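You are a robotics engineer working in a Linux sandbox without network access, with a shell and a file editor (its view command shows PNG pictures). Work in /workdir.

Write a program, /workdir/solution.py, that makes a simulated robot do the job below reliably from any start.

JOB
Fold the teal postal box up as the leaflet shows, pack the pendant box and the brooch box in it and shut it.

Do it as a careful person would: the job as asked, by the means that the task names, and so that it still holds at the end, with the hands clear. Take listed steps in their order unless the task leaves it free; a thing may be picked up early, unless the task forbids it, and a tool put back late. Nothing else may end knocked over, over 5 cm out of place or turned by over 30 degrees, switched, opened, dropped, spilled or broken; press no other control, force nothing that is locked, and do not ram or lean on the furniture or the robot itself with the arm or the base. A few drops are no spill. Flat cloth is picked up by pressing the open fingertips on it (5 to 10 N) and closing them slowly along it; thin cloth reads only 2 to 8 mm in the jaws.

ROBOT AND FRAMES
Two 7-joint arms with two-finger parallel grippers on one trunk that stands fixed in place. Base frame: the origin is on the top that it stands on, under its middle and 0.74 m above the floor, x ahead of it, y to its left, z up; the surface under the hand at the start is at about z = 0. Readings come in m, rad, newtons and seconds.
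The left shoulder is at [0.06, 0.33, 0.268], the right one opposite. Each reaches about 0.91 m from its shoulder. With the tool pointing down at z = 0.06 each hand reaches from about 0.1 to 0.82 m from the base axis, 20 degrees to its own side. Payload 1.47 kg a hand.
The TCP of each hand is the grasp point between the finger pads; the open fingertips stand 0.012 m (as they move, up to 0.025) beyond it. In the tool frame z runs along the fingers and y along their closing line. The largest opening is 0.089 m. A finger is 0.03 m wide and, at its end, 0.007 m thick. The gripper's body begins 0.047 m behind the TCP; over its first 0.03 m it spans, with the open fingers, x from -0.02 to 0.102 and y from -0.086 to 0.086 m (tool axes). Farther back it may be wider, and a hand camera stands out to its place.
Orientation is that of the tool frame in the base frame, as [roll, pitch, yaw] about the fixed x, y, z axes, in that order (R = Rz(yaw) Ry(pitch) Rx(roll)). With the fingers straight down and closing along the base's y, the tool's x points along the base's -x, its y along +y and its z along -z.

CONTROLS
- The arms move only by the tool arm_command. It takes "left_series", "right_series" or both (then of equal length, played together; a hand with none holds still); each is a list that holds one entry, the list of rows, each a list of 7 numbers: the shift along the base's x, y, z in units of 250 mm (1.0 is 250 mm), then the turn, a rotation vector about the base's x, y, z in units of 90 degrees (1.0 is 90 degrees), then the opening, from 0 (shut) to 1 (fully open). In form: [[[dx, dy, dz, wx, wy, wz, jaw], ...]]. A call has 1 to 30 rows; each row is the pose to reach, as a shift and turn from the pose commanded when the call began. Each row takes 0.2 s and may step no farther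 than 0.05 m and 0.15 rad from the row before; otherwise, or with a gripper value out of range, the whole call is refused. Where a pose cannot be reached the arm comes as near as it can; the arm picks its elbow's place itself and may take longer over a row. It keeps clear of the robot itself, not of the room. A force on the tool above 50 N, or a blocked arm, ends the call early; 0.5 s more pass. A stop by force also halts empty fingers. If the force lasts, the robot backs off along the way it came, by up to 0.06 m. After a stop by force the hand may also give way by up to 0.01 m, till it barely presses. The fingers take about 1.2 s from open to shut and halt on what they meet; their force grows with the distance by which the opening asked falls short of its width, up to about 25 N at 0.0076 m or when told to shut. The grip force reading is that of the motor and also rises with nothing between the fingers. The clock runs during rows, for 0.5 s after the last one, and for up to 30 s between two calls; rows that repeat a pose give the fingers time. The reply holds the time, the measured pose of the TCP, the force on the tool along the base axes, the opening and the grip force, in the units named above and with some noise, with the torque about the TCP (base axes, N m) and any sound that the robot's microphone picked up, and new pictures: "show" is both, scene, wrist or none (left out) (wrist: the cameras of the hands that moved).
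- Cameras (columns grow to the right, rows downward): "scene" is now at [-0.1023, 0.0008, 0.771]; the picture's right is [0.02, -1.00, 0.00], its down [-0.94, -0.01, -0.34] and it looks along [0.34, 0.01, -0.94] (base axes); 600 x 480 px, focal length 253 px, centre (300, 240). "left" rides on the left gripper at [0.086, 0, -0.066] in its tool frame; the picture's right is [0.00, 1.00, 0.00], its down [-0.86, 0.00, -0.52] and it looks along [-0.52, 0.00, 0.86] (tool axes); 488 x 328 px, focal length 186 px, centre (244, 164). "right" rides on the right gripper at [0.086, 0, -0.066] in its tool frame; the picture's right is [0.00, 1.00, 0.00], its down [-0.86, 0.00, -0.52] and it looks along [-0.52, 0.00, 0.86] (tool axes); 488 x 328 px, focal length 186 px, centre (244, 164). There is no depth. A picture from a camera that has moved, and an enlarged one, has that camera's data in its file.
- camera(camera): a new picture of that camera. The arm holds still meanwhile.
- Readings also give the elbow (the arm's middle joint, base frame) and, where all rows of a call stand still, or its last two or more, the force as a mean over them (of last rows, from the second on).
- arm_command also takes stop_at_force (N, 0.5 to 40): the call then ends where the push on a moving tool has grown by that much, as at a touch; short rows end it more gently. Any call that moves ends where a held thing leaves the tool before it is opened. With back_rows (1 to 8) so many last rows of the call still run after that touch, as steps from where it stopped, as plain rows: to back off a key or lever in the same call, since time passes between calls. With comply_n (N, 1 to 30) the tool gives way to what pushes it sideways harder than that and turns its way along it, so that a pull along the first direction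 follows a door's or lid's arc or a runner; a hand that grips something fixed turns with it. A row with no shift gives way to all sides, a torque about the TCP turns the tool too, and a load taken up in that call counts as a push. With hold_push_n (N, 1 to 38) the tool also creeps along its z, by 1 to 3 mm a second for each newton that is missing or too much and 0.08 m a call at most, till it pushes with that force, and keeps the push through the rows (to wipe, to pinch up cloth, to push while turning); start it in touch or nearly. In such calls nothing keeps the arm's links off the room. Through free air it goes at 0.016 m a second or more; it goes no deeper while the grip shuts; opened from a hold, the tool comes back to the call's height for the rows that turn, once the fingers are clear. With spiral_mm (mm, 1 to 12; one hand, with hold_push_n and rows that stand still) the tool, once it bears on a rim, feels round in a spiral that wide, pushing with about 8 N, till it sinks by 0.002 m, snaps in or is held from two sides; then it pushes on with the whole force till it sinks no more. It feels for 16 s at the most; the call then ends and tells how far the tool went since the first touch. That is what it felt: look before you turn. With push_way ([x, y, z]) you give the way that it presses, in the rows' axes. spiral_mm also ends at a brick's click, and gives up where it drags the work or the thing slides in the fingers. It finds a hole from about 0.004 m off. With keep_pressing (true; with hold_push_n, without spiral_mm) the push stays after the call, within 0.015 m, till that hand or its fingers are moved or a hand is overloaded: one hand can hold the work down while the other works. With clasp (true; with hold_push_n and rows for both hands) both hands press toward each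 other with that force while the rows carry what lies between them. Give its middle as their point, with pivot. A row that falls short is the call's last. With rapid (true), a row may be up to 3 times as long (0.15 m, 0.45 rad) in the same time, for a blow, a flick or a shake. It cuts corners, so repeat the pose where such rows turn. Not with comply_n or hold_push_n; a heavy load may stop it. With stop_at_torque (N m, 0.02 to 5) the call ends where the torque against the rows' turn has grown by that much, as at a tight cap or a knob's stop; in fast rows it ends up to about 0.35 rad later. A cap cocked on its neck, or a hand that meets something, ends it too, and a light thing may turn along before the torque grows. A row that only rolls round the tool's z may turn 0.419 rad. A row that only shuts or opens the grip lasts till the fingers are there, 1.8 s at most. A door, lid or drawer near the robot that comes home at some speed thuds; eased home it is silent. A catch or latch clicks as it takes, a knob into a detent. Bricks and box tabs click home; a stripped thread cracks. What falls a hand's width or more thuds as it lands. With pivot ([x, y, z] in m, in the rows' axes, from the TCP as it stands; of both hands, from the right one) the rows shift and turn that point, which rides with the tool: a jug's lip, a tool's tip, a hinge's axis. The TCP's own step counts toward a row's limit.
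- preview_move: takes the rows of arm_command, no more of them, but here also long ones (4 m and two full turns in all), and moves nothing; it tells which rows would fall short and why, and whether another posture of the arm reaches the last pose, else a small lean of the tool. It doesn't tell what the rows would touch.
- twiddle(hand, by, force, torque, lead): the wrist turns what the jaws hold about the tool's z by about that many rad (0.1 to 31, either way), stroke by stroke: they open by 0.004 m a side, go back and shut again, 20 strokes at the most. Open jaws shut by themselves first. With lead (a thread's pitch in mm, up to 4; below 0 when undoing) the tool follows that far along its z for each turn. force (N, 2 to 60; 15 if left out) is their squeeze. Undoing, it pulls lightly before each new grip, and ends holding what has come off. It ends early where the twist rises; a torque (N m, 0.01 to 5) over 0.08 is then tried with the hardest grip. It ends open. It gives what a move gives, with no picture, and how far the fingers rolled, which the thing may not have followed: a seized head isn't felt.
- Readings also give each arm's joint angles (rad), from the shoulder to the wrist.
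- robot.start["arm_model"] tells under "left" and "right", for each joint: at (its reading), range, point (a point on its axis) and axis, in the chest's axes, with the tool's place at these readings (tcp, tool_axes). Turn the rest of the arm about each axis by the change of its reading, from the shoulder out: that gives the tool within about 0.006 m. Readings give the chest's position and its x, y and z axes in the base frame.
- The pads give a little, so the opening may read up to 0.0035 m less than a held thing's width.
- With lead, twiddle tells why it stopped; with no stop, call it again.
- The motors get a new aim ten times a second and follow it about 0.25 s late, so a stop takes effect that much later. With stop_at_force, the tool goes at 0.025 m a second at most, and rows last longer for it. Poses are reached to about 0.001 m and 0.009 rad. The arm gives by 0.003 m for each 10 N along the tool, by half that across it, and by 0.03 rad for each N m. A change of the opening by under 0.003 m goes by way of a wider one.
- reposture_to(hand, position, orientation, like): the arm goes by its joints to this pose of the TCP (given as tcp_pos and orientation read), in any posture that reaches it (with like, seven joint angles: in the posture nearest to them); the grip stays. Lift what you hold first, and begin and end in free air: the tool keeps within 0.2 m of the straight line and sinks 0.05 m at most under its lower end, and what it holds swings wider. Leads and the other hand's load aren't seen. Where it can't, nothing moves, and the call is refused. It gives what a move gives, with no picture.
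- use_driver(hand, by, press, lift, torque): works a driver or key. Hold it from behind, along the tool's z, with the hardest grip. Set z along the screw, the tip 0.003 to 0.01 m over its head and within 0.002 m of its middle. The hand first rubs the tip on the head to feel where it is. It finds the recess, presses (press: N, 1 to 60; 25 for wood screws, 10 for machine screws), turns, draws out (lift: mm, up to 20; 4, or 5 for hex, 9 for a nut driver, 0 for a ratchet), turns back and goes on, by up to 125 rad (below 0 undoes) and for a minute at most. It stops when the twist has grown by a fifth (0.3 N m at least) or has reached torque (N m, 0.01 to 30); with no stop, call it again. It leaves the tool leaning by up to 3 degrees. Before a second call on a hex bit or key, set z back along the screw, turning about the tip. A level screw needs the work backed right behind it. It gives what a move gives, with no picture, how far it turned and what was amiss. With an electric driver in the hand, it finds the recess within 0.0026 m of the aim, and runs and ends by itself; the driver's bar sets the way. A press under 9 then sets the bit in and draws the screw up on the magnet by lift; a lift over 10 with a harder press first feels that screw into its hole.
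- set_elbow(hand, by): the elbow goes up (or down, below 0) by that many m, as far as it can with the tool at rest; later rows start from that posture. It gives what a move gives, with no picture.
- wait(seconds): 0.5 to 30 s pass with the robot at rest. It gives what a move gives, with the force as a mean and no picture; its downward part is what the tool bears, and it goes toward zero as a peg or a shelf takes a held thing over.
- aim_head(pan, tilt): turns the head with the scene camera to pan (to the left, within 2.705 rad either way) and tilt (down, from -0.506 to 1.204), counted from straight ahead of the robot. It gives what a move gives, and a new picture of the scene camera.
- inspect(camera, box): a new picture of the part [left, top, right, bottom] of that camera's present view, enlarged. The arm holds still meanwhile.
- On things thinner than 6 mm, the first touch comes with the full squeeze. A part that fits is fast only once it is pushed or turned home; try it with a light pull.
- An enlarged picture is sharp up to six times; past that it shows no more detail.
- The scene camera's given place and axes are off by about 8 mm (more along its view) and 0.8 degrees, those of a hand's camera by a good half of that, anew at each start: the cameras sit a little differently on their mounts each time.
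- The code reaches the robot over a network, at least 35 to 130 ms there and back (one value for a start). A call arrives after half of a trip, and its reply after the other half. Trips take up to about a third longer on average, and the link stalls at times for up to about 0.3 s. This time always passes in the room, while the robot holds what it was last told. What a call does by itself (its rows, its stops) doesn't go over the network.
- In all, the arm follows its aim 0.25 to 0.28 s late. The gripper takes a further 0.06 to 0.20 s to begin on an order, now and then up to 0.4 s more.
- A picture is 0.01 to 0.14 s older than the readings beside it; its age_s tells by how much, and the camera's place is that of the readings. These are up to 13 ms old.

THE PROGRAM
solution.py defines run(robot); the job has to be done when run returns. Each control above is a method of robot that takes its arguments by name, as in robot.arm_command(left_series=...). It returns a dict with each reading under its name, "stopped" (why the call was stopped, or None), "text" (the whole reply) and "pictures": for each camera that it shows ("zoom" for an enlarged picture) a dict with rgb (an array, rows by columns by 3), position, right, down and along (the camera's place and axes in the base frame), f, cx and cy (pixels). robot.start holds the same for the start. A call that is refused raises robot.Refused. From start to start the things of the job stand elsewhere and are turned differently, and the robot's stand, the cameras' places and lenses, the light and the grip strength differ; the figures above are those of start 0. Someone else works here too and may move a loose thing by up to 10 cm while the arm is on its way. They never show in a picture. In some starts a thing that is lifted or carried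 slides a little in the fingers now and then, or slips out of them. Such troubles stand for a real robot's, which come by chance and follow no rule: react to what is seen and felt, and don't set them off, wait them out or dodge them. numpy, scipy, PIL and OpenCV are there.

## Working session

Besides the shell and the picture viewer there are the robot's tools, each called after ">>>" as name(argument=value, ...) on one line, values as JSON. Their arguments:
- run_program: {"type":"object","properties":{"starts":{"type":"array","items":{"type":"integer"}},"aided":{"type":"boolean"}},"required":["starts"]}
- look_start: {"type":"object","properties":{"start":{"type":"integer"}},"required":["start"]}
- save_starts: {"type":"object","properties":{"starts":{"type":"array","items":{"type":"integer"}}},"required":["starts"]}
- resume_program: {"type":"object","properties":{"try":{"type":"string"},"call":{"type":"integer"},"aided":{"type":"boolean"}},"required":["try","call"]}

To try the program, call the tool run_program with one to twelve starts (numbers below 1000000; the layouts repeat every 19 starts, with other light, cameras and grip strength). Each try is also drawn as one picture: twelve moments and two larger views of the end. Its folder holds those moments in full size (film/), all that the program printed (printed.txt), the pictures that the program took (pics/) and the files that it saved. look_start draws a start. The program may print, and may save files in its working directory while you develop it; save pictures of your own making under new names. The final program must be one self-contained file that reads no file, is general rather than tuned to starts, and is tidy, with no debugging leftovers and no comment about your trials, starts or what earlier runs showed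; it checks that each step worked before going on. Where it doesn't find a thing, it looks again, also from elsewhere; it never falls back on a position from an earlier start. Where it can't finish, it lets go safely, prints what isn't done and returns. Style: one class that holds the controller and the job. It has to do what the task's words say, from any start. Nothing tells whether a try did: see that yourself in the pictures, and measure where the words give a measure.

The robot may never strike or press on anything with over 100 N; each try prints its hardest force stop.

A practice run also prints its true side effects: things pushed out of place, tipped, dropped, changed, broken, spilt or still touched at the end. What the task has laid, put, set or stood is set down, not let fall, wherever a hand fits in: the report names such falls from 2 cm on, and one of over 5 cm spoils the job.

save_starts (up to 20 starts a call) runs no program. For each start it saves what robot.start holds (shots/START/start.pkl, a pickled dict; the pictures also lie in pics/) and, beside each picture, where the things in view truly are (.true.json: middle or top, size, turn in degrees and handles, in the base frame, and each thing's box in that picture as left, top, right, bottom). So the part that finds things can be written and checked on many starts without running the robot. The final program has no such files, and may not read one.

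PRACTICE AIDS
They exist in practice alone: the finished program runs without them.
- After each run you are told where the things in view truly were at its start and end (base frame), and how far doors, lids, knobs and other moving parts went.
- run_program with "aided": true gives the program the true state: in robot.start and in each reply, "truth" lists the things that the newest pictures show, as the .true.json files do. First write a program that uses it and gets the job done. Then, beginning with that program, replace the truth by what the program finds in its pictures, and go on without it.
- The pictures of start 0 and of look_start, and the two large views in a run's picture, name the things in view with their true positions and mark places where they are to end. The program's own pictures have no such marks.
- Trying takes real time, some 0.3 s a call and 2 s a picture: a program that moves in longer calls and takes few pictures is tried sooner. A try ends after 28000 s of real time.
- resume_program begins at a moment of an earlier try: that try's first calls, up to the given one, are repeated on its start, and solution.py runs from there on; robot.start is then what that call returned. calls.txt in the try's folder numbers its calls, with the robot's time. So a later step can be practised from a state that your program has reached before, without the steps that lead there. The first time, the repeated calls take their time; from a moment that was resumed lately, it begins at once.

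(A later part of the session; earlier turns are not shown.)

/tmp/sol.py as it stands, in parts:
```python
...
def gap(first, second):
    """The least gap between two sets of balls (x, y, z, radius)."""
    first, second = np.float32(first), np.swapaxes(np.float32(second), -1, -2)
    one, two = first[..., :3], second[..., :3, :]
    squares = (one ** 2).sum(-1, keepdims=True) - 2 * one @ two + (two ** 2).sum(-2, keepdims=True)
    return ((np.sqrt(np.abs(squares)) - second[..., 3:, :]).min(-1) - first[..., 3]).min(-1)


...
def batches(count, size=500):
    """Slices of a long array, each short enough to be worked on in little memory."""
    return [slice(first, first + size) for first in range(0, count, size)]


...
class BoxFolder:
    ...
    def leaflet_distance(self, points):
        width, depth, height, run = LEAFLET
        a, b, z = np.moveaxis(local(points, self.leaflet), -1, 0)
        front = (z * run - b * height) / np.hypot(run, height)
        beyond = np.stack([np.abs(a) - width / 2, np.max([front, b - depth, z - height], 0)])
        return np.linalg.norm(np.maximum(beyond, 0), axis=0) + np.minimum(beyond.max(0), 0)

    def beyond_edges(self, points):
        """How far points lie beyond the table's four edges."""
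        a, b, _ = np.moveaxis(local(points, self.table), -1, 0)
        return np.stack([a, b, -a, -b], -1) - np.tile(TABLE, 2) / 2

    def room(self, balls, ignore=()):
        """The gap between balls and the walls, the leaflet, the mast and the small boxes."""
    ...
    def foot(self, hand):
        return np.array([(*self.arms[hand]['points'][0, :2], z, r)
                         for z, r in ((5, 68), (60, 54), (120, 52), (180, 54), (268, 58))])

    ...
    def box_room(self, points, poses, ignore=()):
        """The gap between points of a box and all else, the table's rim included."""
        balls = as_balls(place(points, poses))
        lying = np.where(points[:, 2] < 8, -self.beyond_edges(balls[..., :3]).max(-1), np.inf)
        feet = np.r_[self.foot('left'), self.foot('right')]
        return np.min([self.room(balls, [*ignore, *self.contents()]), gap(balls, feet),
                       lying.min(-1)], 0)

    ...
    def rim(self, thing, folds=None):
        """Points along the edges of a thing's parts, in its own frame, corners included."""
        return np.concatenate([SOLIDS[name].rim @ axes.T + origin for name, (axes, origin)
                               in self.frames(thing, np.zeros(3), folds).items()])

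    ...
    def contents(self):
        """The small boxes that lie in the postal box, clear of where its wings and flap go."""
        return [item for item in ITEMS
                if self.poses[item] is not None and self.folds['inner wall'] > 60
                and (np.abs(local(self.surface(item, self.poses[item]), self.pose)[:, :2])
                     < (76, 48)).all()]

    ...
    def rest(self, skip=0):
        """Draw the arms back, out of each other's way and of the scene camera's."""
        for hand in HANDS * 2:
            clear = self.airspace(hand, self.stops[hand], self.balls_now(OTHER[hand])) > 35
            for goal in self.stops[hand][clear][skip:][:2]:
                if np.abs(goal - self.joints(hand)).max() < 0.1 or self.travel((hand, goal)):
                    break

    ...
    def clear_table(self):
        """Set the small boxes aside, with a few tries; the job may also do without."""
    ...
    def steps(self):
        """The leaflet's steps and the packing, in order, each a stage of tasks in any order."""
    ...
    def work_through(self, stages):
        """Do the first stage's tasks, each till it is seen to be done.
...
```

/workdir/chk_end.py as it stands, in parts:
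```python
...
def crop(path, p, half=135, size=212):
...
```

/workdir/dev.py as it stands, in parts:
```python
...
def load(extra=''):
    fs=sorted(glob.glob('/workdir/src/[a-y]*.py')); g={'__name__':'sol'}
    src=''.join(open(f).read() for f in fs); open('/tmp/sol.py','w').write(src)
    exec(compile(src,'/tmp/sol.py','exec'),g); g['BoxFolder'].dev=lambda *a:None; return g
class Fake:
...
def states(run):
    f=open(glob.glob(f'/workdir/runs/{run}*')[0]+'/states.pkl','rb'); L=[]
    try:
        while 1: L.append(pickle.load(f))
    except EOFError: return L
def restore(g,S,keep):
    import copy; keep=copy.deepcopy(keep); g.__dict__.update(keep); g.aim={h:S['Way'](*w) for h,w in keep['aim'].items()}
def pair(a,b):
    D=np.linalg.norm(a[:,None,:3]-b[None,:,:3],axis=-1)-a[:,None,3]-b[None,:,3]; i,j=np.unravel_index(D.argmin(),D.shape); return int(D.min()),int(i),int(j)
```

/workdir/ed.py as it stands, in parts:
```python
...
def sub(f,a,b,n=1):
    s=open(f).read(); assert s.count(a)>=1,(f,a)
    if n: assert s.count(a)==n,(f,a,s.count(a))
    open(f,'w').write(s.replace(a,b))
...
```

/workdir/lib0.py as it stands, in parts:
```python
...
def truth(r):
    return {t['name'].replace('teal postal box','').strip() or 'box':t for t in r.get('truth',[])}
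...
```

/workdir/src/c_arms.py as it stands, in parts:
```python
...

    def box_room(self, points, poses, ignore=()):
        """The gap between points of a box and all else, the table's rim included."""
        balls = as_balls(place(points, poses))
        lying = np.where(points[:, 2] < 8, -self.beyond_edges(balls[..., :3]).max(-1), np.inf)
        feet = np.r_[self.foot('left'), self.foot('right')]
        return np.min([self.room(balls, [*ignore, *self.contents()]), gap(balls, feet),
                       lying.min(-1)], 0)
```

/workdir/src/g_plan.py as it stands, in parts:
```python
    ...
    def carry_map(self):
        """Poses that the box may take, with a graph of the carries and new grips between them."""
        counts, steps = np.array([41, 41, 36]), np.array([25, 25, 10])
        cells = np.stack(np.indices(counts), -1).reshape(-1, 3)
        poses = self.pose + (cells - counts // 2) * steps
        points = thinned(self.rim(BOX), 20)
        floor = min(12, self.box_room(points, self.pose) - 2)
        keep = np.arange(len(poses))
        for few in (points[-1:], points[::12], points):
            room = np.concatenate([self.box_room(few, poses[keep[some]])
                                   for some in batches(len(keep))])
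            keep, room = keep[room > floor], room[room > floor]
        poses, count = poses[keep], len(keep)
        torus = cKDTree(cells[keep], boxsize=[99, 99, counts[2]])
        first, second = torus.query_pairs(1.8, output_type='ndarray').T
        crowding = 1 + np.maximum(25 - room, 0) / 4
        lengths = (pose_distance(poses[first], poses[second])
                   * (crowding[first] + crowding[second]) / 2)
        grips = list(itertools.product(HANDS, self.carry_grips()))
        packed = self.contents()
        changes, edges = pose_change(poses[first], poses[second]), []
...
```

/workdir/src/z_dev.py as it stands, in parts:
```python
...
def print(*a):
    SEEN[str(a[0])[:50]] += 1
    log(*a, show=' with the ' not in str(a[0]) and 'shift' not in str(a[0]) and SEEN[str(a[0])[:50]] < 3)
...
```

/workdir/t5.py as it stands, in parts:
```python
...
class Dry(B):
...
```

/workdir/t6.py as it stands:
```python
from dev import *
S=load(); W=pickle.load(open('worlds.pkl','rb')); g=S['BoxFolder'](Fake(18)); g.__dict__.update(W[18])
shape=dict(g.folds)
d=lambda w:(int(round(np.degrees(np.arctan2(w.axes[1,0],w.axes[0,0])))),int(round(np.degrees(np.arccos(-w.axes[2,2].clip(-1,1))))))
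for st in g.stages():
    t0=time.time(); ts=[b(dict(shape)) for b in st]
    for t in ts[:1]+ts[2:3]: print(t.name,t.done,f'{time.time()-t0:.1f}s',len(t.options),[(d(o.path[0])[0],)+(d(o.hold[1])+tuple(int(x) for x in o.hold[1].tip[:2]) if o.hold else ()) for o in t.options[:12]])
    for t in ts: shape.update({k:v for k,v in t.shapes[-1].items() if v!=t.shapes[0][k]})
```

View /workdir/pics/a.png

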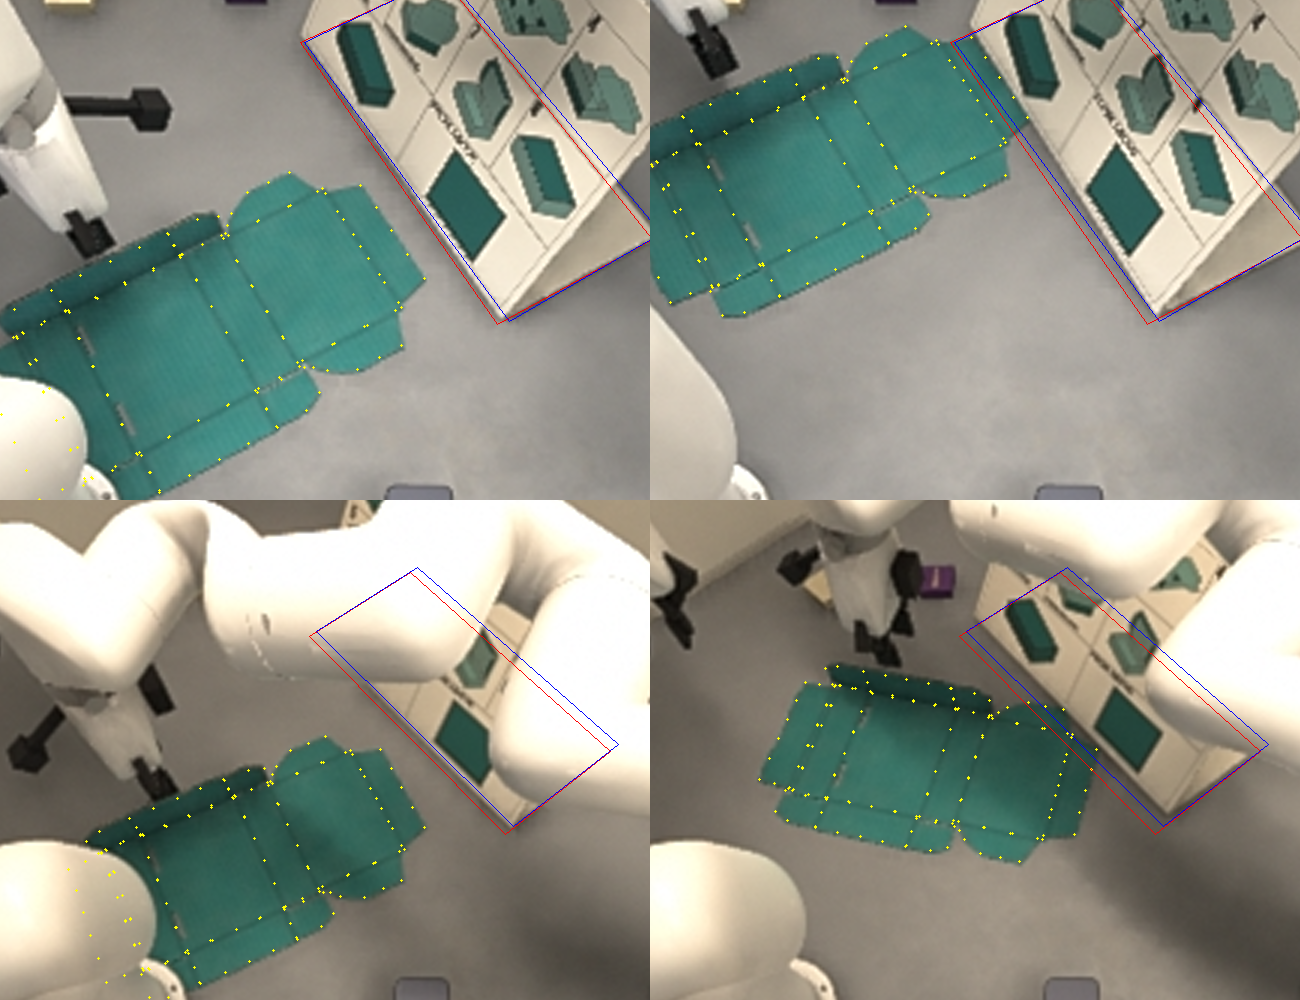

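```bash
cd /workdir && export OMP_NUM_THREADS=1 && cat t5.py | head -120; cat > leaf_floor.py <<'E'
from dev import *
S=load()
for run in sorted(glob.glob('runs/097_*'))+sorted(glob.glob('runs/088_*'))+sorted(glob.glob('runs/087_*')):
    n=int(run.split('start')[1])
    try: L=states(run[5:])
    except Exception as e: print(run,'none'); continue
    g=S['BoxFolder'](Fake(n%19))
    k=next(k for k,*_ in L if k['poses'][S['BOX']] is not None and k['leaflet'] is not None and np.abs(k['mounts']['left']).max()>0)
    restore(g,S,k)
    pts=S['thinned'](g.rim(S['BOX']),20); b=S['as_balls'](S['place'](pts,g.pose))
    print(run[5:],'layout',n%19,'pose',g.pose,'all %.0f feet %.0f leaflet %.0f room %.0f rim %.0f'%(g.box_room(pts,g.pose,S['ITEMS']),S['gap'](b,np.r_[g.foot('left'),g.foot('right')]),g.leaflet_distance(b[:,:3]).min()-6,g.room(b,S['ITEMS']),-g.beyond_edges(b[:,:3]).max()))
E
python leaf_floor.py
```

```text
"offline kinematic dry run of the planner"
from dev import *; import sys,traceback
from scipy.spatial.transform import Rotation as Rot
S=load(); W=pickle.load(open('worlds.pkl','rb')); B=S['BoxFolder']; HANDS=S['HANDS']; OTHER=S['OTHER']
class Dry(B):
    worst=(99,); task='start'
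    def setq(s,h,q):
        _,_,t,a=s.links(h,q[None]); s.reading=dict(s.reading); s.reading[h+'_joint angles']=list(q); s.reading[h+'_tcp_pos']=t[0]/1000
        s.reading[h+'_orientation']=Rot.from_matrix(a[0]).as_euler('xyz'); s.reading[h+'_gripper_width']=s.aim[h].opening/1000
    def call(s,c,**k):
        s.n+=1
        if c=='reposture_to': s.setq(k['hand'],np.array(k['like']))
        return {'stopped':None,'text':''}
    def move(s,h,path,step=40,swing=7,**k):
        q=s.joints(h); s.n+=1
        for p in S['spaced']([s.aim[h],*path],60,15)[1:]:
            q,ok=s.follow(h,q,S['Way'](p.tip[None],p.axes[None],p.opening))
            b=s.balls(h,q,p.opening); I=list(S['ITEMS']); o=s.balls_now(OTHER[h]); gp=S['gap']
            c=dict(room=s.room(b[:,4:],I)[0],own=s.clearance(h,b,I)[0]+5,other=min(gp(b[0,4:17],o[4:]),gp(b[0,17:],o[4:17])),hands=gp(b[0,17:],o[17:])+12,joint=s.joint_room(h,q)[0]*100 if ok[0] else -1)
            k=min(c,key=c.get)
            if c[k]<s.worst[0]: s.worst=(c[k],k,h,q[0],p.tip,s.task,np.argmin([s.room(x[None],I) for x in b[0,4:]])+4)
        s.aim[h]=path[-1]; s.setq(h,q[0])
    def look(s,thing=0,shapes=(),cameras=0):
        if shapes: s.folds=dict(shapes[-1])
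        return 0
    def pinch(s,*a): pass
    def carry(s,h,grip,leg,flat):
        r=super().carry(h,grip,leg,flat)
        if r and flat: print('~',end='')
        return r
    def transfer(s,*a):
        r=super().transfer(*a); print('T' if r else 'x',end=''); return r
    def find(s,*a,**k): return None
    def check_on(s,*a): pass
    def see(s,*a): return None
    def hold(s,h,path,*a,**k): s.go(h,path)
    def bite(s,h,e,o,c,f): s.go(h,[S['touching'](e,o,S['tool'](c),25)]); return 0,0,0
    def force(s,h): return np.array([0,-5,0])
    def perform(s,t,p):
        o=p.option; d=lambda w:(int(np.degrees(np.arctan2(w.axes[1,0],w.axes[0,0]))),int(np.degrees(np.arccos(-w.axes[2,2].clip(-1,1)))))
        if V: print(f'{time.time()-s.t0:4.0f}s',d(o.path[0]),o.hold and (d(o.hold[1]),o.hold[1].tip[:2]),[round(q[2],1) for q in p.postures.values()],end=' ')
        s.task=t.name; super().perform(t,p); s.task='after '+t.name
        if s.worst[0]<4: print('      !!',*s.worst); s.worst=(99,)
V='-v' in sys.argv
if not V:
    import builtins
    S['print']=lambda *a,**k: None if ' with the ' in str(a[0]) else builtins.print(' >',a[-1],end='') if 'shift' in a[0] else builtins.print(*a,**k)
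for n in [int(a) for a in sys.argv[1:] if a!='-v'] or IDS:
    Dry.n=0; g=Dry(Fake(n)); g.t0=time.time(); g.__dict__.update(W[n]); print('==',n,g.pose,end='')
    try:
        g.rest()
        g.clear_table(); print(' items',[g.poses[i].round() for i in S['ITEMS']],end='')
        st=list(g.steps().values())
        while st: g.work_through(st); st.pop(0)
        print('   DONE',g.n,f'{time.time()-g.t0:.0f}s')
    except S['Setback'] as e: print('   FAILED',e,f'{time.time()-g.t0:.0f}s')
    sys.stdout.flush()
097_start106 layout 11 pose [256.1 156.1 -14.3] all -30 feet 39 leaflet 247 room 220 rim -30
097_start109 layout 14 pose [236.1 260.9 206.4] all -46 feet -46 leaflet 42 room 42 rim 33
097_start514 layout 1 pose [221.9  33.5  86. ] all 40 feet 98 leaflet 40 room 40 rim 46
097_start516 layout 3 pose [235.5 256.5 210.1] all -35 feet -35 leaflet 39 room 39 rim 46
097_start535 layout 3 pose [235.2 256.1 210.2] all -34 feet -34 leaflet 39 room 39 rim 43
097_start570002 layout 2 pose [146.    3.8 -87.2] all 9 feet 131 leaflet 9 room 9 rim 72
097_start79 layout 3 pose [235.6 255.8 211. ] all -36 feet -36 leaflet 38 room 38 rim 50
097_start80 layout 4 pose [184.   -1.5  80.8] all 31 feet 121 leaflet 47 room 47 rim 31
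097_start93 layout 17 pose [236.6  84.5  86. ] all 32 feet 47 leaflet 68 room 68 rim 32
097_start96 layout 1 pose [222.6  33.5  85.7] all 39 feet 97 leaflet 39 room 39 rim 45
097_start97 layout 2 pose [144.9   3.1 -87.1] all 6 feet 131 leaflet 6 room 6 rim 70
088_start56 layout 18 pose [188.6 -45.  101.5] all 8 feet 67 leaflet 8 room 8 rim 72
088_start58 layout 1 pose [222.   34.3  85.9] all 40 feet 97 leaflet 40 room 40 rim 46
088_start60 layout 3 pose [235.  255.1 210.7] all -36 feet -36 leaflet 37 room 37 rim 44
088_start61 layout 4 pose [185.2  -0.7  81.1] all 30 feet 121 leaflet 48 room 48 rim 30
088_start62 layout 5 pose [139.9  88.8 -80. ] all 26 feet 53 leaflet 26 room 26 rim 50
088_start63 layout 6 pose [256.5 312.2 215.4] all -37 feet -37 leaflet 13 room 13 rim 77
088_start66 layout 9 pose [ 99.3 163.7 245.7] all -60 feet -60 leaflet 33 room 33 rim 57
088_start68 layout 11 pose [256.  156.3 -14.4] all -38 feet 39 leaflet 243 room 220 rim -38
088_start70 layout 13 pose [193.9 -13.3 116.8] all 6 feet 50 leaflet 6 room 6 rim 60
088_start74 layout 17 pose [236.2  85.6  86.4] all 33 feet 47 leaflet 66 room 66 rim 33
088_start76 layout 0 pose [155.5 -36.9 -77.8] all 9 feet 80 leaflet 9 room 9 rim 71
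088_start78 layout 2 pose [144.7   2.4 -86.6] all 6 feet 129 leaflet 6 room 6 rim 70
087_start45 layout 7 pose [168.6 -34.7 108.9] all 22 feet 58 leaflet 22 room 22 rim 39
087_start46 layout 8 pose [137.6  15.1  91.3] all -1 feet 118 leaflet -1 room -1 rim 86
087_start47 layout 9 pose [ 98.6 163.5 245.5] all -60 feet -60 leaflet 34 room 34 rim 57
087_start48 layout 10 pose [178.9 -18.1  76.6] all 32 feet 125 leaflet 49 room 49 rim 32
087_start49 layout 11 pose [257.2 156.3 -14.1] all -30 feet 40 leaflet 248 room 220 rim -30
087_start50 layout 12 pose [190.6 -25.4  78.5] all 23 feet 126 leaflet 23 room 23 rim 70
087_start51 layout 13 pose [194.1 -15.1 116.5] all 9 feet 49 leaflet 9 room 9 rim 60
087_start52 layout 14 pose [236.7 260.5 206.1] all -46 feet -46 leaflet 40 room 40 rim 28
087_start54 layout 16 pose [159.4   7.8 -85.9] all 11 feet 130 leaflet 11 room 11 rim 76
087_start55 layout 17 pose [236.2  85.8  86.5] all 33 feet 47 leaflet 69 room 69 rim 33
087_start57 layout 0 pose [156.2 -37.2 -77.1] all 10 feet 79 leaflet 10 room 10 rim 72
087_start59 layout 2 pose [145.    3.  272.8] all 8 feet 131 leaflet 8 room 8 rim 71
```

```bash
cd /workdir && export OMP_NUM_THREADS=1 && cat ed.py && python - <<'E'
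from ed import *
sub(C,'''    def box_room(self, points, poses, ignore=()):
        """The gap between points of a box and all else, the table's rim included."""
''','''    def box_margins(self, points, poses, ignore=()):
        """The gaps from points of a box to the things about, the arms' feet and the table's rim."""
''')
sub(C,'''        return np.min([self.room(balls, [*ignore, *self.contents()]), gap(balls, feet),
                       lying.min(-1)], 0)
''','''        return np.stack([self.room(balls, [*ignore, *self.contents()]), gap(balls, feet),
                         lying.min(-1)], -1)

    def box_room(self, points, poses, ignore=()):
        return self.box_margins(points, poses, ignore).min(-1)
''')
sub(G,'''        floor = min(12, self.box_room(points, self.pose) - 2)
''','''        floors = np.minimum(12, self.box_margins(points, self.pose) - 2)
''')
sub(G,'''            room = np.concatenate([self.box_room(few, poses[keep[some]])
                                   for some in batches(len(keep))])
            keep, room = keep[room > floor], room[room > floor]
''','''            margins = np.concatenate([self.box_margins(few, poses[keep[some]])
                                      for some in batches(len(keep))])
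            free = (margins > floors).all(1)
            keep, room = keep[free], margins[free].min(1)
''')
E
python - <<'E'
s=open('/workdir/t5.py').read()
s=s[:s.index("for n in [int(a)")]
s+='''
import copy
_best=Dry.best_place
def best(self,stages,poses,costs):
    r=_best(self,stages,poses,costs)
    print(' >',None if r is None else (poses[r].round().astype(int).tolist(),int(self.leaflet_distance(S['place'](self.rim(S['BOX']),poses[r])).min())),end=''); return r
Dry.best_place=best
for a in sys.argv[1:]:
    n,seed,upto=map(int,a.split(','))
    Dry.n=0; g=Dry(Fake(n)); g.t0=time.time(); g.__dict__.update(copy.deepcopy(W[n])); R=np.random.default_rng(seed)
    if seed:
        T=truth(n).get('postal box leaflet')
        base=g.leaflet if T is None else np.r_[np.array(T['centre'][:2])*1000-S['ray'](T['yaw']+90)*(96.5-4),T['yaw']]
        g.leaflet=base+R.normal(0,1,3)*[6,6,1]; g.table=g.table+R.normal(0,1,3)*[6,6,.5]; g.poses[S['BOX']]=g.pose+R.normal(0,1,3)*[2,2,.7]
    print('==',a,g.pose,end='')
    try:
        g.rest(); g.clear_table(); st=list(g.steps().values())
        for _ in range(min(upto,len(st))): g.work_through(st); st.pop(0)
        print('   DONE',g.n,f'{time.time()-g.t0:.0f}s')
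    except S['Setback'] as e: print('   FAILED',e,f'{time.time()-g.t0:.0f}s')
    sys.stdout.flush()
'''
open('/workdir/t6.py','w').write(s)
E
(timeout 560 python t6.py 3,0,3 9,0,3 11,0,3 3,1,3 9,1,3 3,2,3 9,2,3 > /tmp/d1.txt 2>&1 &) ; timeout 560 python t6.py 14,0,3 6,0,3 14,1,3 6,1,3 14,2,3 6,2,3 11,1,3 > /tmp/d2.txt 2>&1; sleep 5; cat /tmp/d1.txt /tmp/d2.txt | cut -c1-400
```

```text
"edit helpers"
def sub(f,a,b,n=1):
    s=open(f).read(); assert s.count(a)>=1,(f,a)
    if n: assert s.count(a)==n,(f,a,s.count(a))
    open(f,'w').write(s.replace(a,b))
def cut(f,a,b,new):
    s=open(f).read(); i=s.index(a); j=s.index(b,i) if b else len(s); open(f,'w').write(s[:i]+new+s[j:])
A,B,C,D,E,F,G,H,I,Z=[f'/workdir/src/{n}.py' for n in 'a_head b_class c_arms d_shape e_vision f_motion g_plan h_tasks i_job z_dev'.split()]
== 3,0,3 [237.5 264.2 210.6]TT > ([413, 239, 111], 81)   DONE 118 42s
== 9,0,3 [ 97.1 167.1 245.7]TT > ([122, -33, 246], 38)~~ > ([345, -204, 236], 63)   DONE 145 88s
== 11,0,3 [270.5 164.2 -13.7]TT > ([220, 64, -14], 209) > ([195, 89, 76], 70)   DONE 130 49s
== 3,1,3 [236.5 265.3 210.8]TT > ([411, 215, 111], 66)   DONE 113 35s
== 14,0,3 [244.  266.9 207.3]TT > ([444, 242, 137], 30)   DONE 119 45s
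== 6,0,3 [250.2 316.  214.4]TT > ([425, 316, 114], 62)   DONE 123 26s
== 14,1,3 [243.  268.1 207.6]TT > ([418, 218, 128], 55)   DONE 116 30s
== 6,1,3 [249.1 317.2 214.6]TT > ([449, 317, 105], 41) > ([374, 267, 135], 24)  setback: the arms find no way past each other
      !! -15.0 joint left [ 0.  -0.6  0.   2.9 -0.   0.9  0.8] [312.3 329.8 100. ] fold the right side 4
   DONE 124 39s
== 14,2,3 [243.4 268.5 207.5]TT > ([418, 243, 118], 80)   DONE 121 35s
== 6,2,3 [249.5 317.6 214.6]TT > ([350, 243, 125], 53) > ([425, 293, 105], 35)   DONE 122 30s
== 11,1,3 [269.4 165.3 -13.4]TT > ([269, -60, -183], 225)   DONE 125 35s
```

```bash
cd /workdir && grep -n "def " src/h_tasks.py | tr '\n' ' ' | sed 's/  */ /g'; echo; awk '/def bite/,/def side_task/' src/h_tasks.py; awk '/def wing_task/,/def lower_task/' src/h_tasks.py; for r in 617 625; do grep -n wait runs/101_start$r/calls.txt | awk '{printf "%s ", $1}'; echo; done
```

```text
3: def hover(self, shape=None): 9: def holds_at(spots, aways): 17: def with_holds(self, works, shapes, holds): 34: def hold(self, hand, path, against=None, force=28, steady=False): 63: def bite(self, hand, edge, out, camera, force): 68: def at(outside, height): 96: def pinch(self, hand, width): 105: def arc(hinge, outward, length, camera, angle, depth=0, lift=0): 122: def crease_task(self, crease, options, shapes, least): 128: def fold_task(self, crease, outward, length, end, least, holds, shape, force=14, dwell=1, 152: def fold(self, crease, hinge, outward, length, camera, end, force, dwell, hand, hold): 175: def side_task(self, name, shape): 181: def wing_task(self, name, shape): 186: def flap_task(self, shape): 191: def back_wall_task(self, shape): 198: def ear_path(self, s, t, camera, angle, outside=0): 207: def ear_task(self, name, which, least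, shape): 223: def ear(self, at, entry, start, end, hand, hold): 229: def straighten_task(self, name, shape): 238: def straighten(self, grip, hand, _): 248: def front_edge(wall, top): 254: def curl_task(self, shape): 271: def curl(self, camera, over, arc, hand, hold): 301: def lock_task(self, shape): 323: def lock(self, path, hand, hold): 324: def upright(v, z, opening): 345: def lower_task(self, shape): 358: def lower(self, path, hand, _): 367: def lid_path(u, camera, wall, lid): 372: def on_lid(wall, slope, far): 375: def finger(point, lean, opening=88, which=1): 379: def pushing(slope, wall=None): 389: def bending(wall, slope, flap): 406: def shut_task(self, shape): 422: def shut(self, stretches, away, hand, hold): 436: def tuck(self, hand, start, bend, guide): 
    def bite(self, hand, edge, out, camera, force):
        """Press the sides of the fingers against an edge on the table, so as to lift it.

        Gives how far out the edge really is, and how far in and up the hand must aim from there.
        """
        def at(outside, height):
            return [touching(edge + outside * out + height * UP, out, tool(camera), 25)]

        self.go(hand, at(8, 60) + at(8, 8))
        for height in (-0.5, -1.5):
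            self.go(hand, at(8, height), 4, rest=2)
            if self.force(hand)[2] > 2:
                break
        idle, start = self.force(hand) @ out, self.tip(hand)
        if self.measured(hand).tip[2] > 1.8:
            raise Setback('the fingers came down on the card')
        for outside in (-3, -6, -9):
            self.go(hand, at(outside, -0.5), 3, rest=2)
            if self.force(hand) @ out - idle > 3:
                break
        else:
            raise Setback('no edge was felt')
        shift, depth, height = 8 + (self.tip(hand) - start) @ out, force / 2.2, -1.5
        for _ in range(5):
            self.go(hand, at(shift - depth, height), 2, rest=3)
            lack, support = force + idle - self.force(hand) @ out, self.force(hand)[2]
            above = (self.tip(hand) - start)[2]
            if abs(lack) < 2 and above < 0.6 and support < 5:
                break
            depth += np.clip(lack / 2, -3, 3)
            height += -above - 0.5 if above > 0.4 else np.clip((support - 2) / 4, 0, 3)
        return shift, depth, height + 0.5

    def pinch(self, hand, width):
        self.set_jaws(hand, 0, rest=3)
        found = self.measured(hand).opening
        if not width - 5 < found < width + 3:
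            raise Setback(f'the fingers closed to {found:.0f} mm, not to {width:.0f} mm')

    # Folding a panel up from the table

    @staticmethod
    def arc(hinge, outward, length, camera, angle, depth=0, lift=0):
        """Where the fingers push a panel: on its edge till it stands, then on its face."""
        out = np.r_[ray(outward), 0]
        axes = tool(camera, outward, np.interp(angle, (60, 130), (0, 10)))
        if angle <= 90:
            short = length < 60
            far = (length * cos(angle) + 1.5 * sin(angle)
                   - depth * np.interp(angle, (20, 60) if short else (30, 70), (1, 0)))
            under = np.interp(angle, (0, 15, 40, 90), (0, 0.7, 5, 7) if short else (0, 0.7, 2, 5))
            lift *= np.interp(angle, (10, 25) if short and lift > 0 else (40, 70), (1, 0))
            high = length * sin(angle) - under + lift
            return touching(hinge + far * out + high * UP, out, axes, 25)
        normal = out * sin(angle) - UP * cos(angle)
        far = length - np.interp(angle, (90, 110), (7, 12))
        return touching(hinge + (out * cos(angle) + UP * sin(angle)) * far + 1.5 * (normal + UP),
                        normal, axes, 25)

    def crease_task(self, crease, options, shapes, least):
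        """The task to make a crease keep an angle; the more tries it took, the less will do."""
        name = f'fold the {crease}'
        return Task(name, options, shapes,
                    shapes[0][crease] >= least - np.clip(3 * self.tries[name] - 3, 0, 9))

    def fold_task(self, crease, outward, length, end, least, holds, shape, force=14, dwell=1,
                  offsets=(0,)):
        """Fold a crease so far that it keeps at least some angle when it has sprung back."""
        reared = float(PANELS[crease].hinge[1] > 60)
        kept = 0.6 * (end - 15) + dwell / 4
        shapes = [shape] + [{**shape, 'reared': reared, crease: angle}
                            for angle in (*range(0, min(end, 110), 12), kept)]
        options, out = [], np.r_[ray(outward), 0]
        for offset in offsets:
            aside = offset * ray(outward + 90)
            hinge = np.r_[PANELS[crease].hinge + aside, 0]
            works = []
            for camera in (outward, outward + 180):
                arc = partial(self.arc, hinge, outward, length, camera)
                path = [arc(0, -8), *map(arc, (30, 60, min(end, 90), end)), arc(end / 2 - 20, -12)]
                works.append(([raised(path[0], self.hover(shape)), *path,
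                               raised(path[-1], self.hover(shapes[-1]))],
                              partial(self.fold, crease, hinge, outward, length, camera, end,
                                      force, dwell)))
            along = np.r_[aside[0], max(aside[1], SLOTS), 0]
            options += self.with_holds(works, shapes, [
                [shifted(hold, along) for hold in kind] for kind in holds])
        return self.crease_task(crease, options, shapes, least)

    def fold(self, crease, hinge, outward, length, camera, end, force, dwell, hand, hold):
        out, start = np.r_[ray(outward), 0], self.folds[crease]
        self.hold(OTHER[hand], hold, out)
        shift = depth = lift = 0
        low = length * sin(start) < 18
        if low:
            shift, depth, lift = self.bite(hand, hinge + length * cos(start) * out, out, camera,
                                           force if start < 8 else force / 2)
        arc = partial(self.arc, hinge + shift * out, outward, length, camera)
        if not low:
            entry = lifted(arc(start, -12), -8)
            self.go(hand, [raised(entry, self.hover()), entry, lifted(arc(start), -8)], 20)
        angles = [angle for angle in (*range(5, 50, 5), *range(50, end, 10), end)
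                  if angle > min(start + 3, end - 1)]
        self.go(hand, [arc(angle, depth, lift) for angle in angles if angle <= 90],
                5 if length < 60 else 10, rest=1)
        if end > 90:
            self.go(hand, [arc(angle) for angle in angles if angle > 90], 10, rest=1)
        self.call('wait', seconds=dwell)
        loose = end / 2 - 20
        back = [arc(angle, 0, -5) for angle in np.arange(end - 12, loose, -12)] + [arc(loose, -12)]
        self.go(hand, [point._replace(opening=30) for point in back], 15)

    def side_task(self, name, shape):
    def wing_task(self, name, shape):
        s = SIDE[name]
        holds = self.holds_at([(-u * s, 181) for u in (20, 35, 50, 60)], [90 + 90 * s])
        return self.fold_task(f'{name} wing', 90 - 90 * s, 36.5, 172, 84, holds, shape)

    def flap_task(self, shape):
        """The flap is left springy, for its rubbing on the inner wall keeps the lid shut."""
        holds = self.holds_at([(0, v) for v in (165, 150, 135, 124)], [270])
        return self.fold_task('flap', 90, 37, 100, 38, holds, shape)

    def back_wall_task(self, shape):
        """The back crease is the stiffest, so the body is reared up against the pinned wall."""
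        holds = [[touching((0, 95, CARD), UP, tool(90, 90, 38), 20)]]
        return self.fold_task('back wall', 270, 129.5, 84, 25, holds, shape, force=9, dwell=8)

    # The ears

    def ear_path(self, s, t, camera, angle, outside=0):
        """Where the shut fingers push an ear, low down, so as not to bend the side out."""
        axes = tool(camera)
        along = np.array([-s * sin(angle), t * cos(angle), 0])
        normal = np.array([s * cos(angle), t * sin(angle), 0])
        x, y = np.abs(normal @ axes[:, :2])
        thick = max(15 * x + 10.5 * y, 8 * x + 16.5 * y)
        return way([89 * s, 61 * t, 12] + 38 * along + (1.5 + outside + thick) * normal, axes, 8)

    def ear_task(self, name, which, least, shape):
        s, t, crease = SIDE[name], 1 if which == 'back' else -1, f'{name} {which} ear'
        end = 168 if which == 'back' else 160
        shapes = [shape] + [{**shape, crease: angle} for angle in range(0, 110, 12)]
        shapes.append({**shape, crease: 0.52 * end, f'{name} side': min(shape[f'{name} side'], 77)})
        start, works = max(shape[crease] - 25, 0), []
        for camera in 90 - 90 * s + np.array([0, 90, -90, 180]):
            at = partial(self.ear_path, s, t, camera)
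            entry = at(start, 22 if start < 20 else 3)
            path = [raised(entry, 100), entry, at(90), at(end), at(55), raised(at(55), 100)]
            works.append((path, partial(self.ear, at, entry, start, end)))
        far = max(-30 * t, SLOTS)
        spots = [(-35 * s, 0), (-55 * s, 0), (-55 * s, far), (0, far), (-50 * s, 150)]
        options = self.with_holds(works, shapes, self.holds_at(spots, [90 + 90 * s, 180 + 90 * t]))
        return self.crease_task(crease, options, shapes, least)

    def ear(self, at, entry, start, end, hand, hold):
        self.hold(OTHER[hand], hold, force=18)
        self.go(hand, [raised(entry, 100), entry], 30)
        self.go(hand, [at(angle) for angle in (*np.arange(start, end, 15), end)], 12, rest=3)
        self.go(hand, [at(angle) for angle in (*range(end - 20, 60, -20), 55)], 25)

    def straighten_task(self, name, shape):
        """Folding its ears bends a side outward, which lifts their tips into the front's way."""
        options = []
        for v, camera in itertools.product((0, 25, -25), (90, 270)):
            grip = way((88 * SIDE[name], v, 22), tool(camera), 50)
            options.append(Option(None, [raised(grip, 100), grip, raised(grip, 100)],
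                                  partial(self.straighten, grip)))
        return self.crease_task(f'{name} side', options, [shape, {**shape, f'{name} side': 83}], 80)

    def straighten(self, grip, hand, _):
        self.go(hand, [raised(grip, 100)])
        self.go(hand, [grip], 5, stop_at_force=12)
        self.pinch(hand, CARD)
        self.call('wait', seconds=10)
        self.set_jaws(hand, grip.opening)

    # The front wall

    @staticmethod
    def front_edge(wall, top):
        """The lower corner of the inner wall's free edge, with its two creases bent."""
        far, high = (45.2 * ray(wall) + 6.5 * ray(wall + top / 2) + 43 * ray(wall + top)
                     + 1.5 * ray(wall + top - 90))
        return np.array([0, -64 - far, 1.5 + high])

    def curl_task(self, shape):
        """Lift the front off the table and curl it, far enough for the fingers to take it."""
        shapes = [shape] + [{**shape, 'front wall': wall, 'wall top': top}
                            for wall in (0, 13, 26, 55, 40) for top in (0, 20, 65, 43)]
        out, works = np.array([0, -1, 0]), []
        for camera in (270, 90):
            over = [touching((0, v, z), out, tool(camera, 270, 20), 25) for v, z in
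                    ((-85, 66), (-50, 68), (-36, 62), (-50, 72), (-90, 72), (-150, 70))]
            start = touching((0, -166, 0), out, tool(camera), 25)
            arc = partial(self.arc, np.array([0, -64, 0]), 270, 48, camera)
            path = [raised(start, 100), start, over[0], over[2], over[-1], arc(0, -54), arc(68),
                    raised(arc(10, -35), 100)]
            works.append((path, partial(self.curl, camera, over, arc)))
        options = self.with_holds(works, shapes, self.holds_at([(0, 38), (0, 48)], [90]))
        done = shape['front wall'] > 22 and shape['front wall'] + shape['wall top'] > 55
        return Task('curl the front wall', options, shapes, done)

    def curl(self, camera, over, arc, hand, hold):
        out = np.array([0, -1, 0])
        self.hold(OTHER[hand], hold, out)
        if self.folds['wall top'] < 30:
            edge = self.front_edge(self.folds['front wall'], self.folds['wall top'])
            if edge[2] < 18:
                path = []
                shift, depth, lift = self.bite(hand, edge * [1, 1, 0], out, camera,
                                               11 if edge[2] < 6 else 6)
            else:
                shift, depth, lift = 0, 0, -8
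                path = [touching(edge + far * out + lift * UP, out, tool(camera), 25)
                        for far in (12, -5)]
                self.go(hand, [raised(path[0], 100), path[0]])
            for angle in (3, 6, 9, 12, 16, 20, 25, 30):
                point = self.front_edge(angle, 2 * angle)
                if point[1] > edge[1] + 6 or edge[2] < 6:
                    point += ((shift - depth * np.interp(angle, (10, 25), (1, 0.6))) * out
                              + (lift - max(angle - 10, 0) / 2) * UP)
                    lean = max(angle - 12, 0) * 0.8
                    path.append(touching(point, out, tool(camera, 270, lean), 25))
            self.go(hand, path, 3)
            self.go(hand, over[:3], 6)
            self.go(hand, over[3:], 15)
        # The wall's top creases more readily than its foot, so the foot is folded once more.
        self.go(hand, [raised(arc(0, -54), 70), arc(0, -54, 4)], 20)
        self.go(hand, [arc(0, -15, 4)], 5, stop_at_force=12)
        self.go(hand, [arc(angle, 3) for angle in range(5, 70, 7)], 5, rest=3)
        self.go(hand, [point._replace(opening=30) for point in (arc(45), arc(20, -35))], 15)

    def lock_task(self, shape):
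        """Stand the front wall up, roll the inner wall over the ears and seat its tabs."""
        curl = self.curl_task(shape)
        if not curl.done:
            return curl
        shapes = [shape] + [{**shape, 'front wall': wall, 'wall top': top, 'inner wall': inner}
                            for wall in (30, 50, 70)
                            for top, inner in ((45, 0), (45, 25), (50, 50))]
        shapes.append({**shape, **LOCKED})
        works = []
        for camera in (0, 180):
            path = [way((0, -64 - far, z), tool(camera, 270, lean), opening,
                        (0, cos(camera) * opening / 2)) for far, z, lean, opening in (
                (122, 100, 40, 42), (120, 14, 40, 42), (100, 14, 40, 42), (85, 23, 40, 42),
                (60, 36, 40, 42), (12, 36, 40, 42), (3.5, 36, 40, 42), (3.5, 30, 38, 42),
                (3.5, 24, 35, 42), (2.5, 26, 26, 42), (2, 26, 18, 38), (2, 25, 9, 34),
                (2, 24, 0, 30), (2, 18, 0, 30), (2, 12, 0, 26), (2, 6, 0, 26))]
            works.append(([*path[:2], path[6], path[-1], raised(path[-1], 100)],
                          partial(self.lock, path)))
        options = self.with_holds(works, shapes, self.holds_at([(0, 38), (0, 48)], [90]))
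        return Task('lock the front wall', options, shapes, self.is_locked(shape))

    def lock(self, path, hand, hold):
        def upright(v, z, opening):
            return way((0, v, z), path[-1].axes, opening)

        self.hold(OTHER[hand], hold, steady=True)
        self.clicks = 0
        self.go(hand, path[:2], 30)
        self.go(hand, path[2:-3], 10, 5, rest=1)
        if self.tip(hand)[2] > path[-4].tip[2] + 8:
            raise Setback('the inner wall does not roll over the ears')
        self.go(hand, path[-3:], 5, stop_at_force=25)
        self.rise(OTHER[hand], 60)
        self.go(hand, [upright(-57, 6, 18), upright(-60, 7, 0)], 2, rest=3)
        self.pinch(hand, 9.5)
        self.go(hand, [upright(-60.5, 7, 30)], rest=1)
        self.go(hand, [upright(-60.5, 56, 30), upright(-53, 56, 4)], rest=2)
        self.go(hand, [upright(-53, 43, 4)], 3, rest=2)
        if self.clicks >= 2:  # both tabs are home
            self.folds = {**self.folds, **LOCKED}

    # Setting the body down, and shutting the lid

    def lower_task(self, shape):
114:114 152:152 201:201 338:338 402:402 405:405 441:441 476:476 530:530 564:564 591:591 599:599 710:710 
125:125 156:156 160:160 162:162 284:284 353:353 392:392 427:427 453:453 484:484 545:545 654:654 656:656 661:661 
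```

```bash
cd /workdir && sed -n 100,135p runs/101_start617/calls.txt | awk '{printf "%s:%s:%s  ", $1,$2,substr($4,1,4)} END{print ""}'; python - <<'E'
from PIL import Image, ImageDraw
import glob, json, os, numpy as np
ps=[p for p in sorted(glob.glob('runs/101_start617/pics/*.png')) if 95<=int(os.path.basename(p)[:3])<=145]
out=Image.new('RGB',(380*4,260*((len(ps)+3)//4)))
for i,p in enumerate(ps):
    m=json.load(open(p[:-4]+'.json')); print(os.path.basename(p),np.round(m['position'],3),end='; ')
    im=Image.open(p).convert('RGB')
    if 'scene' in p: im=im.crop((200,140,580,400))
    im=im.resize((380,260)); ImageDraw.Draw(im).text((4,4),os.path.basename(p),fill=(255,0,0)); out.paste(im,(380*(i%4),260*(i//4)))
out.save('pics/c617.png')
E
echo; cat /tmp/d1.txt | cut -c1-300
```

```text
100:243.1:arm_  101:243.2:came  102:243.5:came  103:243.7:came  104:247.1:repo  105:249.0:repo  106:250.8:repo  107:251.0:came  108:251.2:came  109:251.5:came  110:253.4:arm_  111:254.4:arm_  112:255.8:arm_  113:257.3:arm_  114:258.5:wait  115:260.6:arm_  116:260.7:came  117:261.0:came  118:261.2:came  119:265.8:repo  120:268.3:repo  121:270.9:repo  122:272.7:repo  123:274.5:repo  124:276.2:repo  125:278.0:repo  126:278.1:came  127:278.4:came  128:278.6:came  129:280.5:arm_  130:284.7:arm_  131:286.3:arm_  132:287.6:arm_  133:288.8:arm_  134:290.0:arm_  135:291.2:arm_  
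105_left.png [0.24  0.439 0.178]; 106_scene.png [-0.1   -0.     0.772]; 113_scene.png [-0.1   -0.     0.772]; 114_left.png [0.275 0.088 0.297]; 115_right.png [0.162 0.232 0.184]; 121_scene.png [-0.1   -0.     0.772]; 122_left.png [0.275 0.088 0.297]; 123_right.png [0.194 0.08  0.172]; 127_scene.png [-0.1   -0.     0.772]; 128_left.png [0.202 0.139 0.298]; 129_right.png [0.182 0.026 0.184]; 136_scene.png [-0.1   -0.     0.772]; 137_left.png [0.202 0.139 0.298]; 138_right.png [0.206 0.019 0.183]; 
== 3,0,3 [237.5 264.2 210.6]TT > ([413, 239, 111], 81)   DONE 118 42s
== 9,0,3 [ 97.1 167.1 245.7]TT > ([122, -33, 246], 38)~~ > ([345, -204, 236], 63)   DONE 145 88s
== 11,0,3 [270.5 164.2 -13.7]TT > ([220, 64, -14], 209) > ([195, 89, 76], 70)   DONE 130 49s
== 3,1,3 [236.5 265.3 210.8]TT > ([411, 215, 111], 66)   DONE 113 35s
```

View /workdir/pics/c617.png

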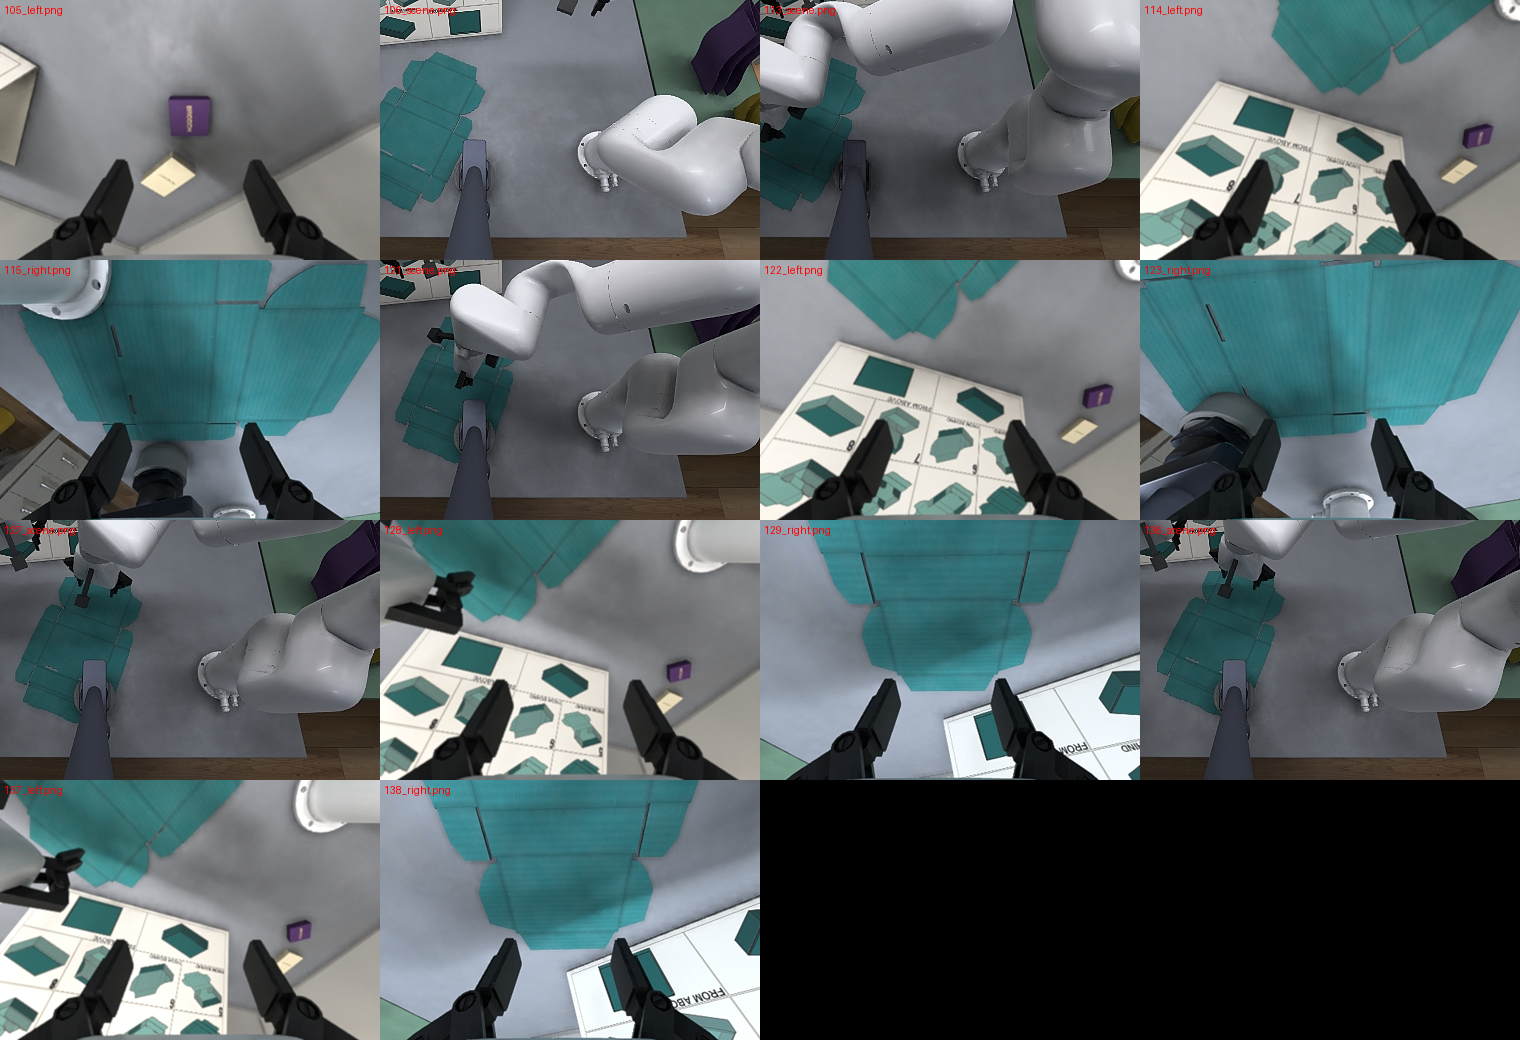

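```bash
cd /workdir && export OMP_NUM_THREADS=1; ps aux | grep t6.py | head -3 | cut -c1-150; timeout 500 python t6.py 9,3,3 9,4,3 9,5,3 > /tmp/d2.txt 2>&1; cat /tmp/d1.txt /tmp/d2.txt | cut -c1-600
```

```text
agent     5186  0.0  0.0   7696  3260 ?        S    16:09   0:00 timeout 560 python t6.py 3,0,3 9,0,3 11,0,3 3,1,3 9,1,3 3,2,3 9,2,3
agent     5257  0.0  0.0   4320  2672 ?        S    16:14   0:00 grep t6.py
== 3,0,3 [237.5 264.2 210.6]TT > ([413, 239, 111], 81)   DONE 118 42s
== 9,0,3 [ 97.1 167.1 245.7]TT > ([122, -33, 246], 38)~~ > ([345, -204, 236], 63)   DONE 145 88s
== 11,0,3 [270.5 164.2 -13.7]TT > ([220, 64, -14], 209) > ([195, 89, 76], 70)   DONE 130 49s
== 3,1,3 [236.5 265.3 210.8]TT > ([411, 215, 111], 66)   DONE 113 35s
== 9,1,3 [ 96.  168.3 246. ]TT > ([121, -32, 246], 44)~~~ > ([221, -32, 196], 90) > ([321, -182, 256], 39)   DONE 165 111s
== 3,2,3 [236.9 265.7 210.8]TT > ([462, 266, 131], 48)   DONE 121 35s
== 9,2,3 [ 96.4 168.7 245.9]TT > ([121, -31, 246], 40)~~~ > ([296, -132, 196], 55) > ([296, -157, 56], 49)   DONE 162 100s
== 9,3,3 [ 93.1 166.7 245.1]TT > ([143, 67, 245], 21)~~ > ([368, -234, 245], 72)   DONE 145 84s
== 9,4,3 [ 95.8 167.4 244.6]TT > ([121, -33, 245], 45)~~~ > ([371, -233, 245], 79)   DONE 149 85s
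== 9,5,3 [ 96.  165.6 246.2]TT > ([121, -34, 246], 35)~~~ > ([221, -35, 196], 77) > ([221, -110, 76], 29)   DONE 162 102s
```

```bash
cd /workdir && export OMP_NUM_THREADS=1; python - <<'E'
s=open('/workdir/t6.py').read()
s=s.replace("g.leaflet=base+R.normal(0,1,3)*[6,6,1]; g.table=g.table+R.normal(0,1,3)*[6,6,.5]; g.poses[S['BOX']]=g.pose+R.normal(0,1,3)*[2,2,.7]",
"g.leaflet=base+R.normal(0,1,3)*[9,9,1.2]; g.table=g.table+R.normal(0,1,3)*[10,10,.7]; Tb=truth(n)['teal postal box']; g.poses[S['BOX']]=np.r_[np.array(Tb['centre'][:2])*1000,Tb['yaw']]+R.normal(0,1,3)*[1.5,1.5,.5]")
open('/workdir/t6.py','w').write(s)
E
timeout 570 python t6.py 3,11,2 3,12,2 3,13,2 3,14,2 6,11,2 6,12,2 6,13,2 6,14,2 11,11,11 3,15,11 9,11,11 > /tmp/d1.txt 2>&1 & timeout 570 python t6.py 14,11,2 14,12,2 14,13,2 14,14,2 14,16,2 6,16,2 3,16,2 11,12,2 14,15,11 6,15,11 11,13,11 > /tmp/d2.txt 2>&1; wait; cat /tmp/d1.txt /tmp/d2.txt | cut -c1-400
```

```text
== 3,11,2 [ 236.9  255.9 -148.6]TT > ([412, 281, -219], 45)   DONE 106 37s
== 3,12,2 [ 235.1  254.  -149.1]TT > ([435, 304, -219], 54)   DONE 110 30s
== 3,13,2 [ 238.7  256.  -149.3]TT > ([389, 281, -189], 38)   DONE 104 36s
== 3,14,2 [ 236.   256.8 -148.5]TT > ([386, 257, -198], 18)   DONE 100 41s
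== 6,11,2 [ 257.9  311.9 -144.6]TT > ([308, 362, -135], 10) > ([333, 337, -205], 41)   DONE 100 37s
== 14,11,2 [ 236.9  260.9 -153.6]TT > ([462, 286, -224], 45)   DONE 109 32s
== 14,12,2 [ 235.1  259.  -154.1]TT > ([435, 259, -244], 66)   DONE 103 31s
== 14,13,2 [ 238.7  261.  -154.3]TT > ([389, 161, -224], 42)   DONE 101 42s
== 14,14,2 [ 236.   261.8 -153.5]TT > ([436, 212, -223], 23)   DONE 102 39s
== 14,16,2 [ 236.8  260.5 -154.7]TT > ([462, 260, -225], 32)   DONE 99 34s
```

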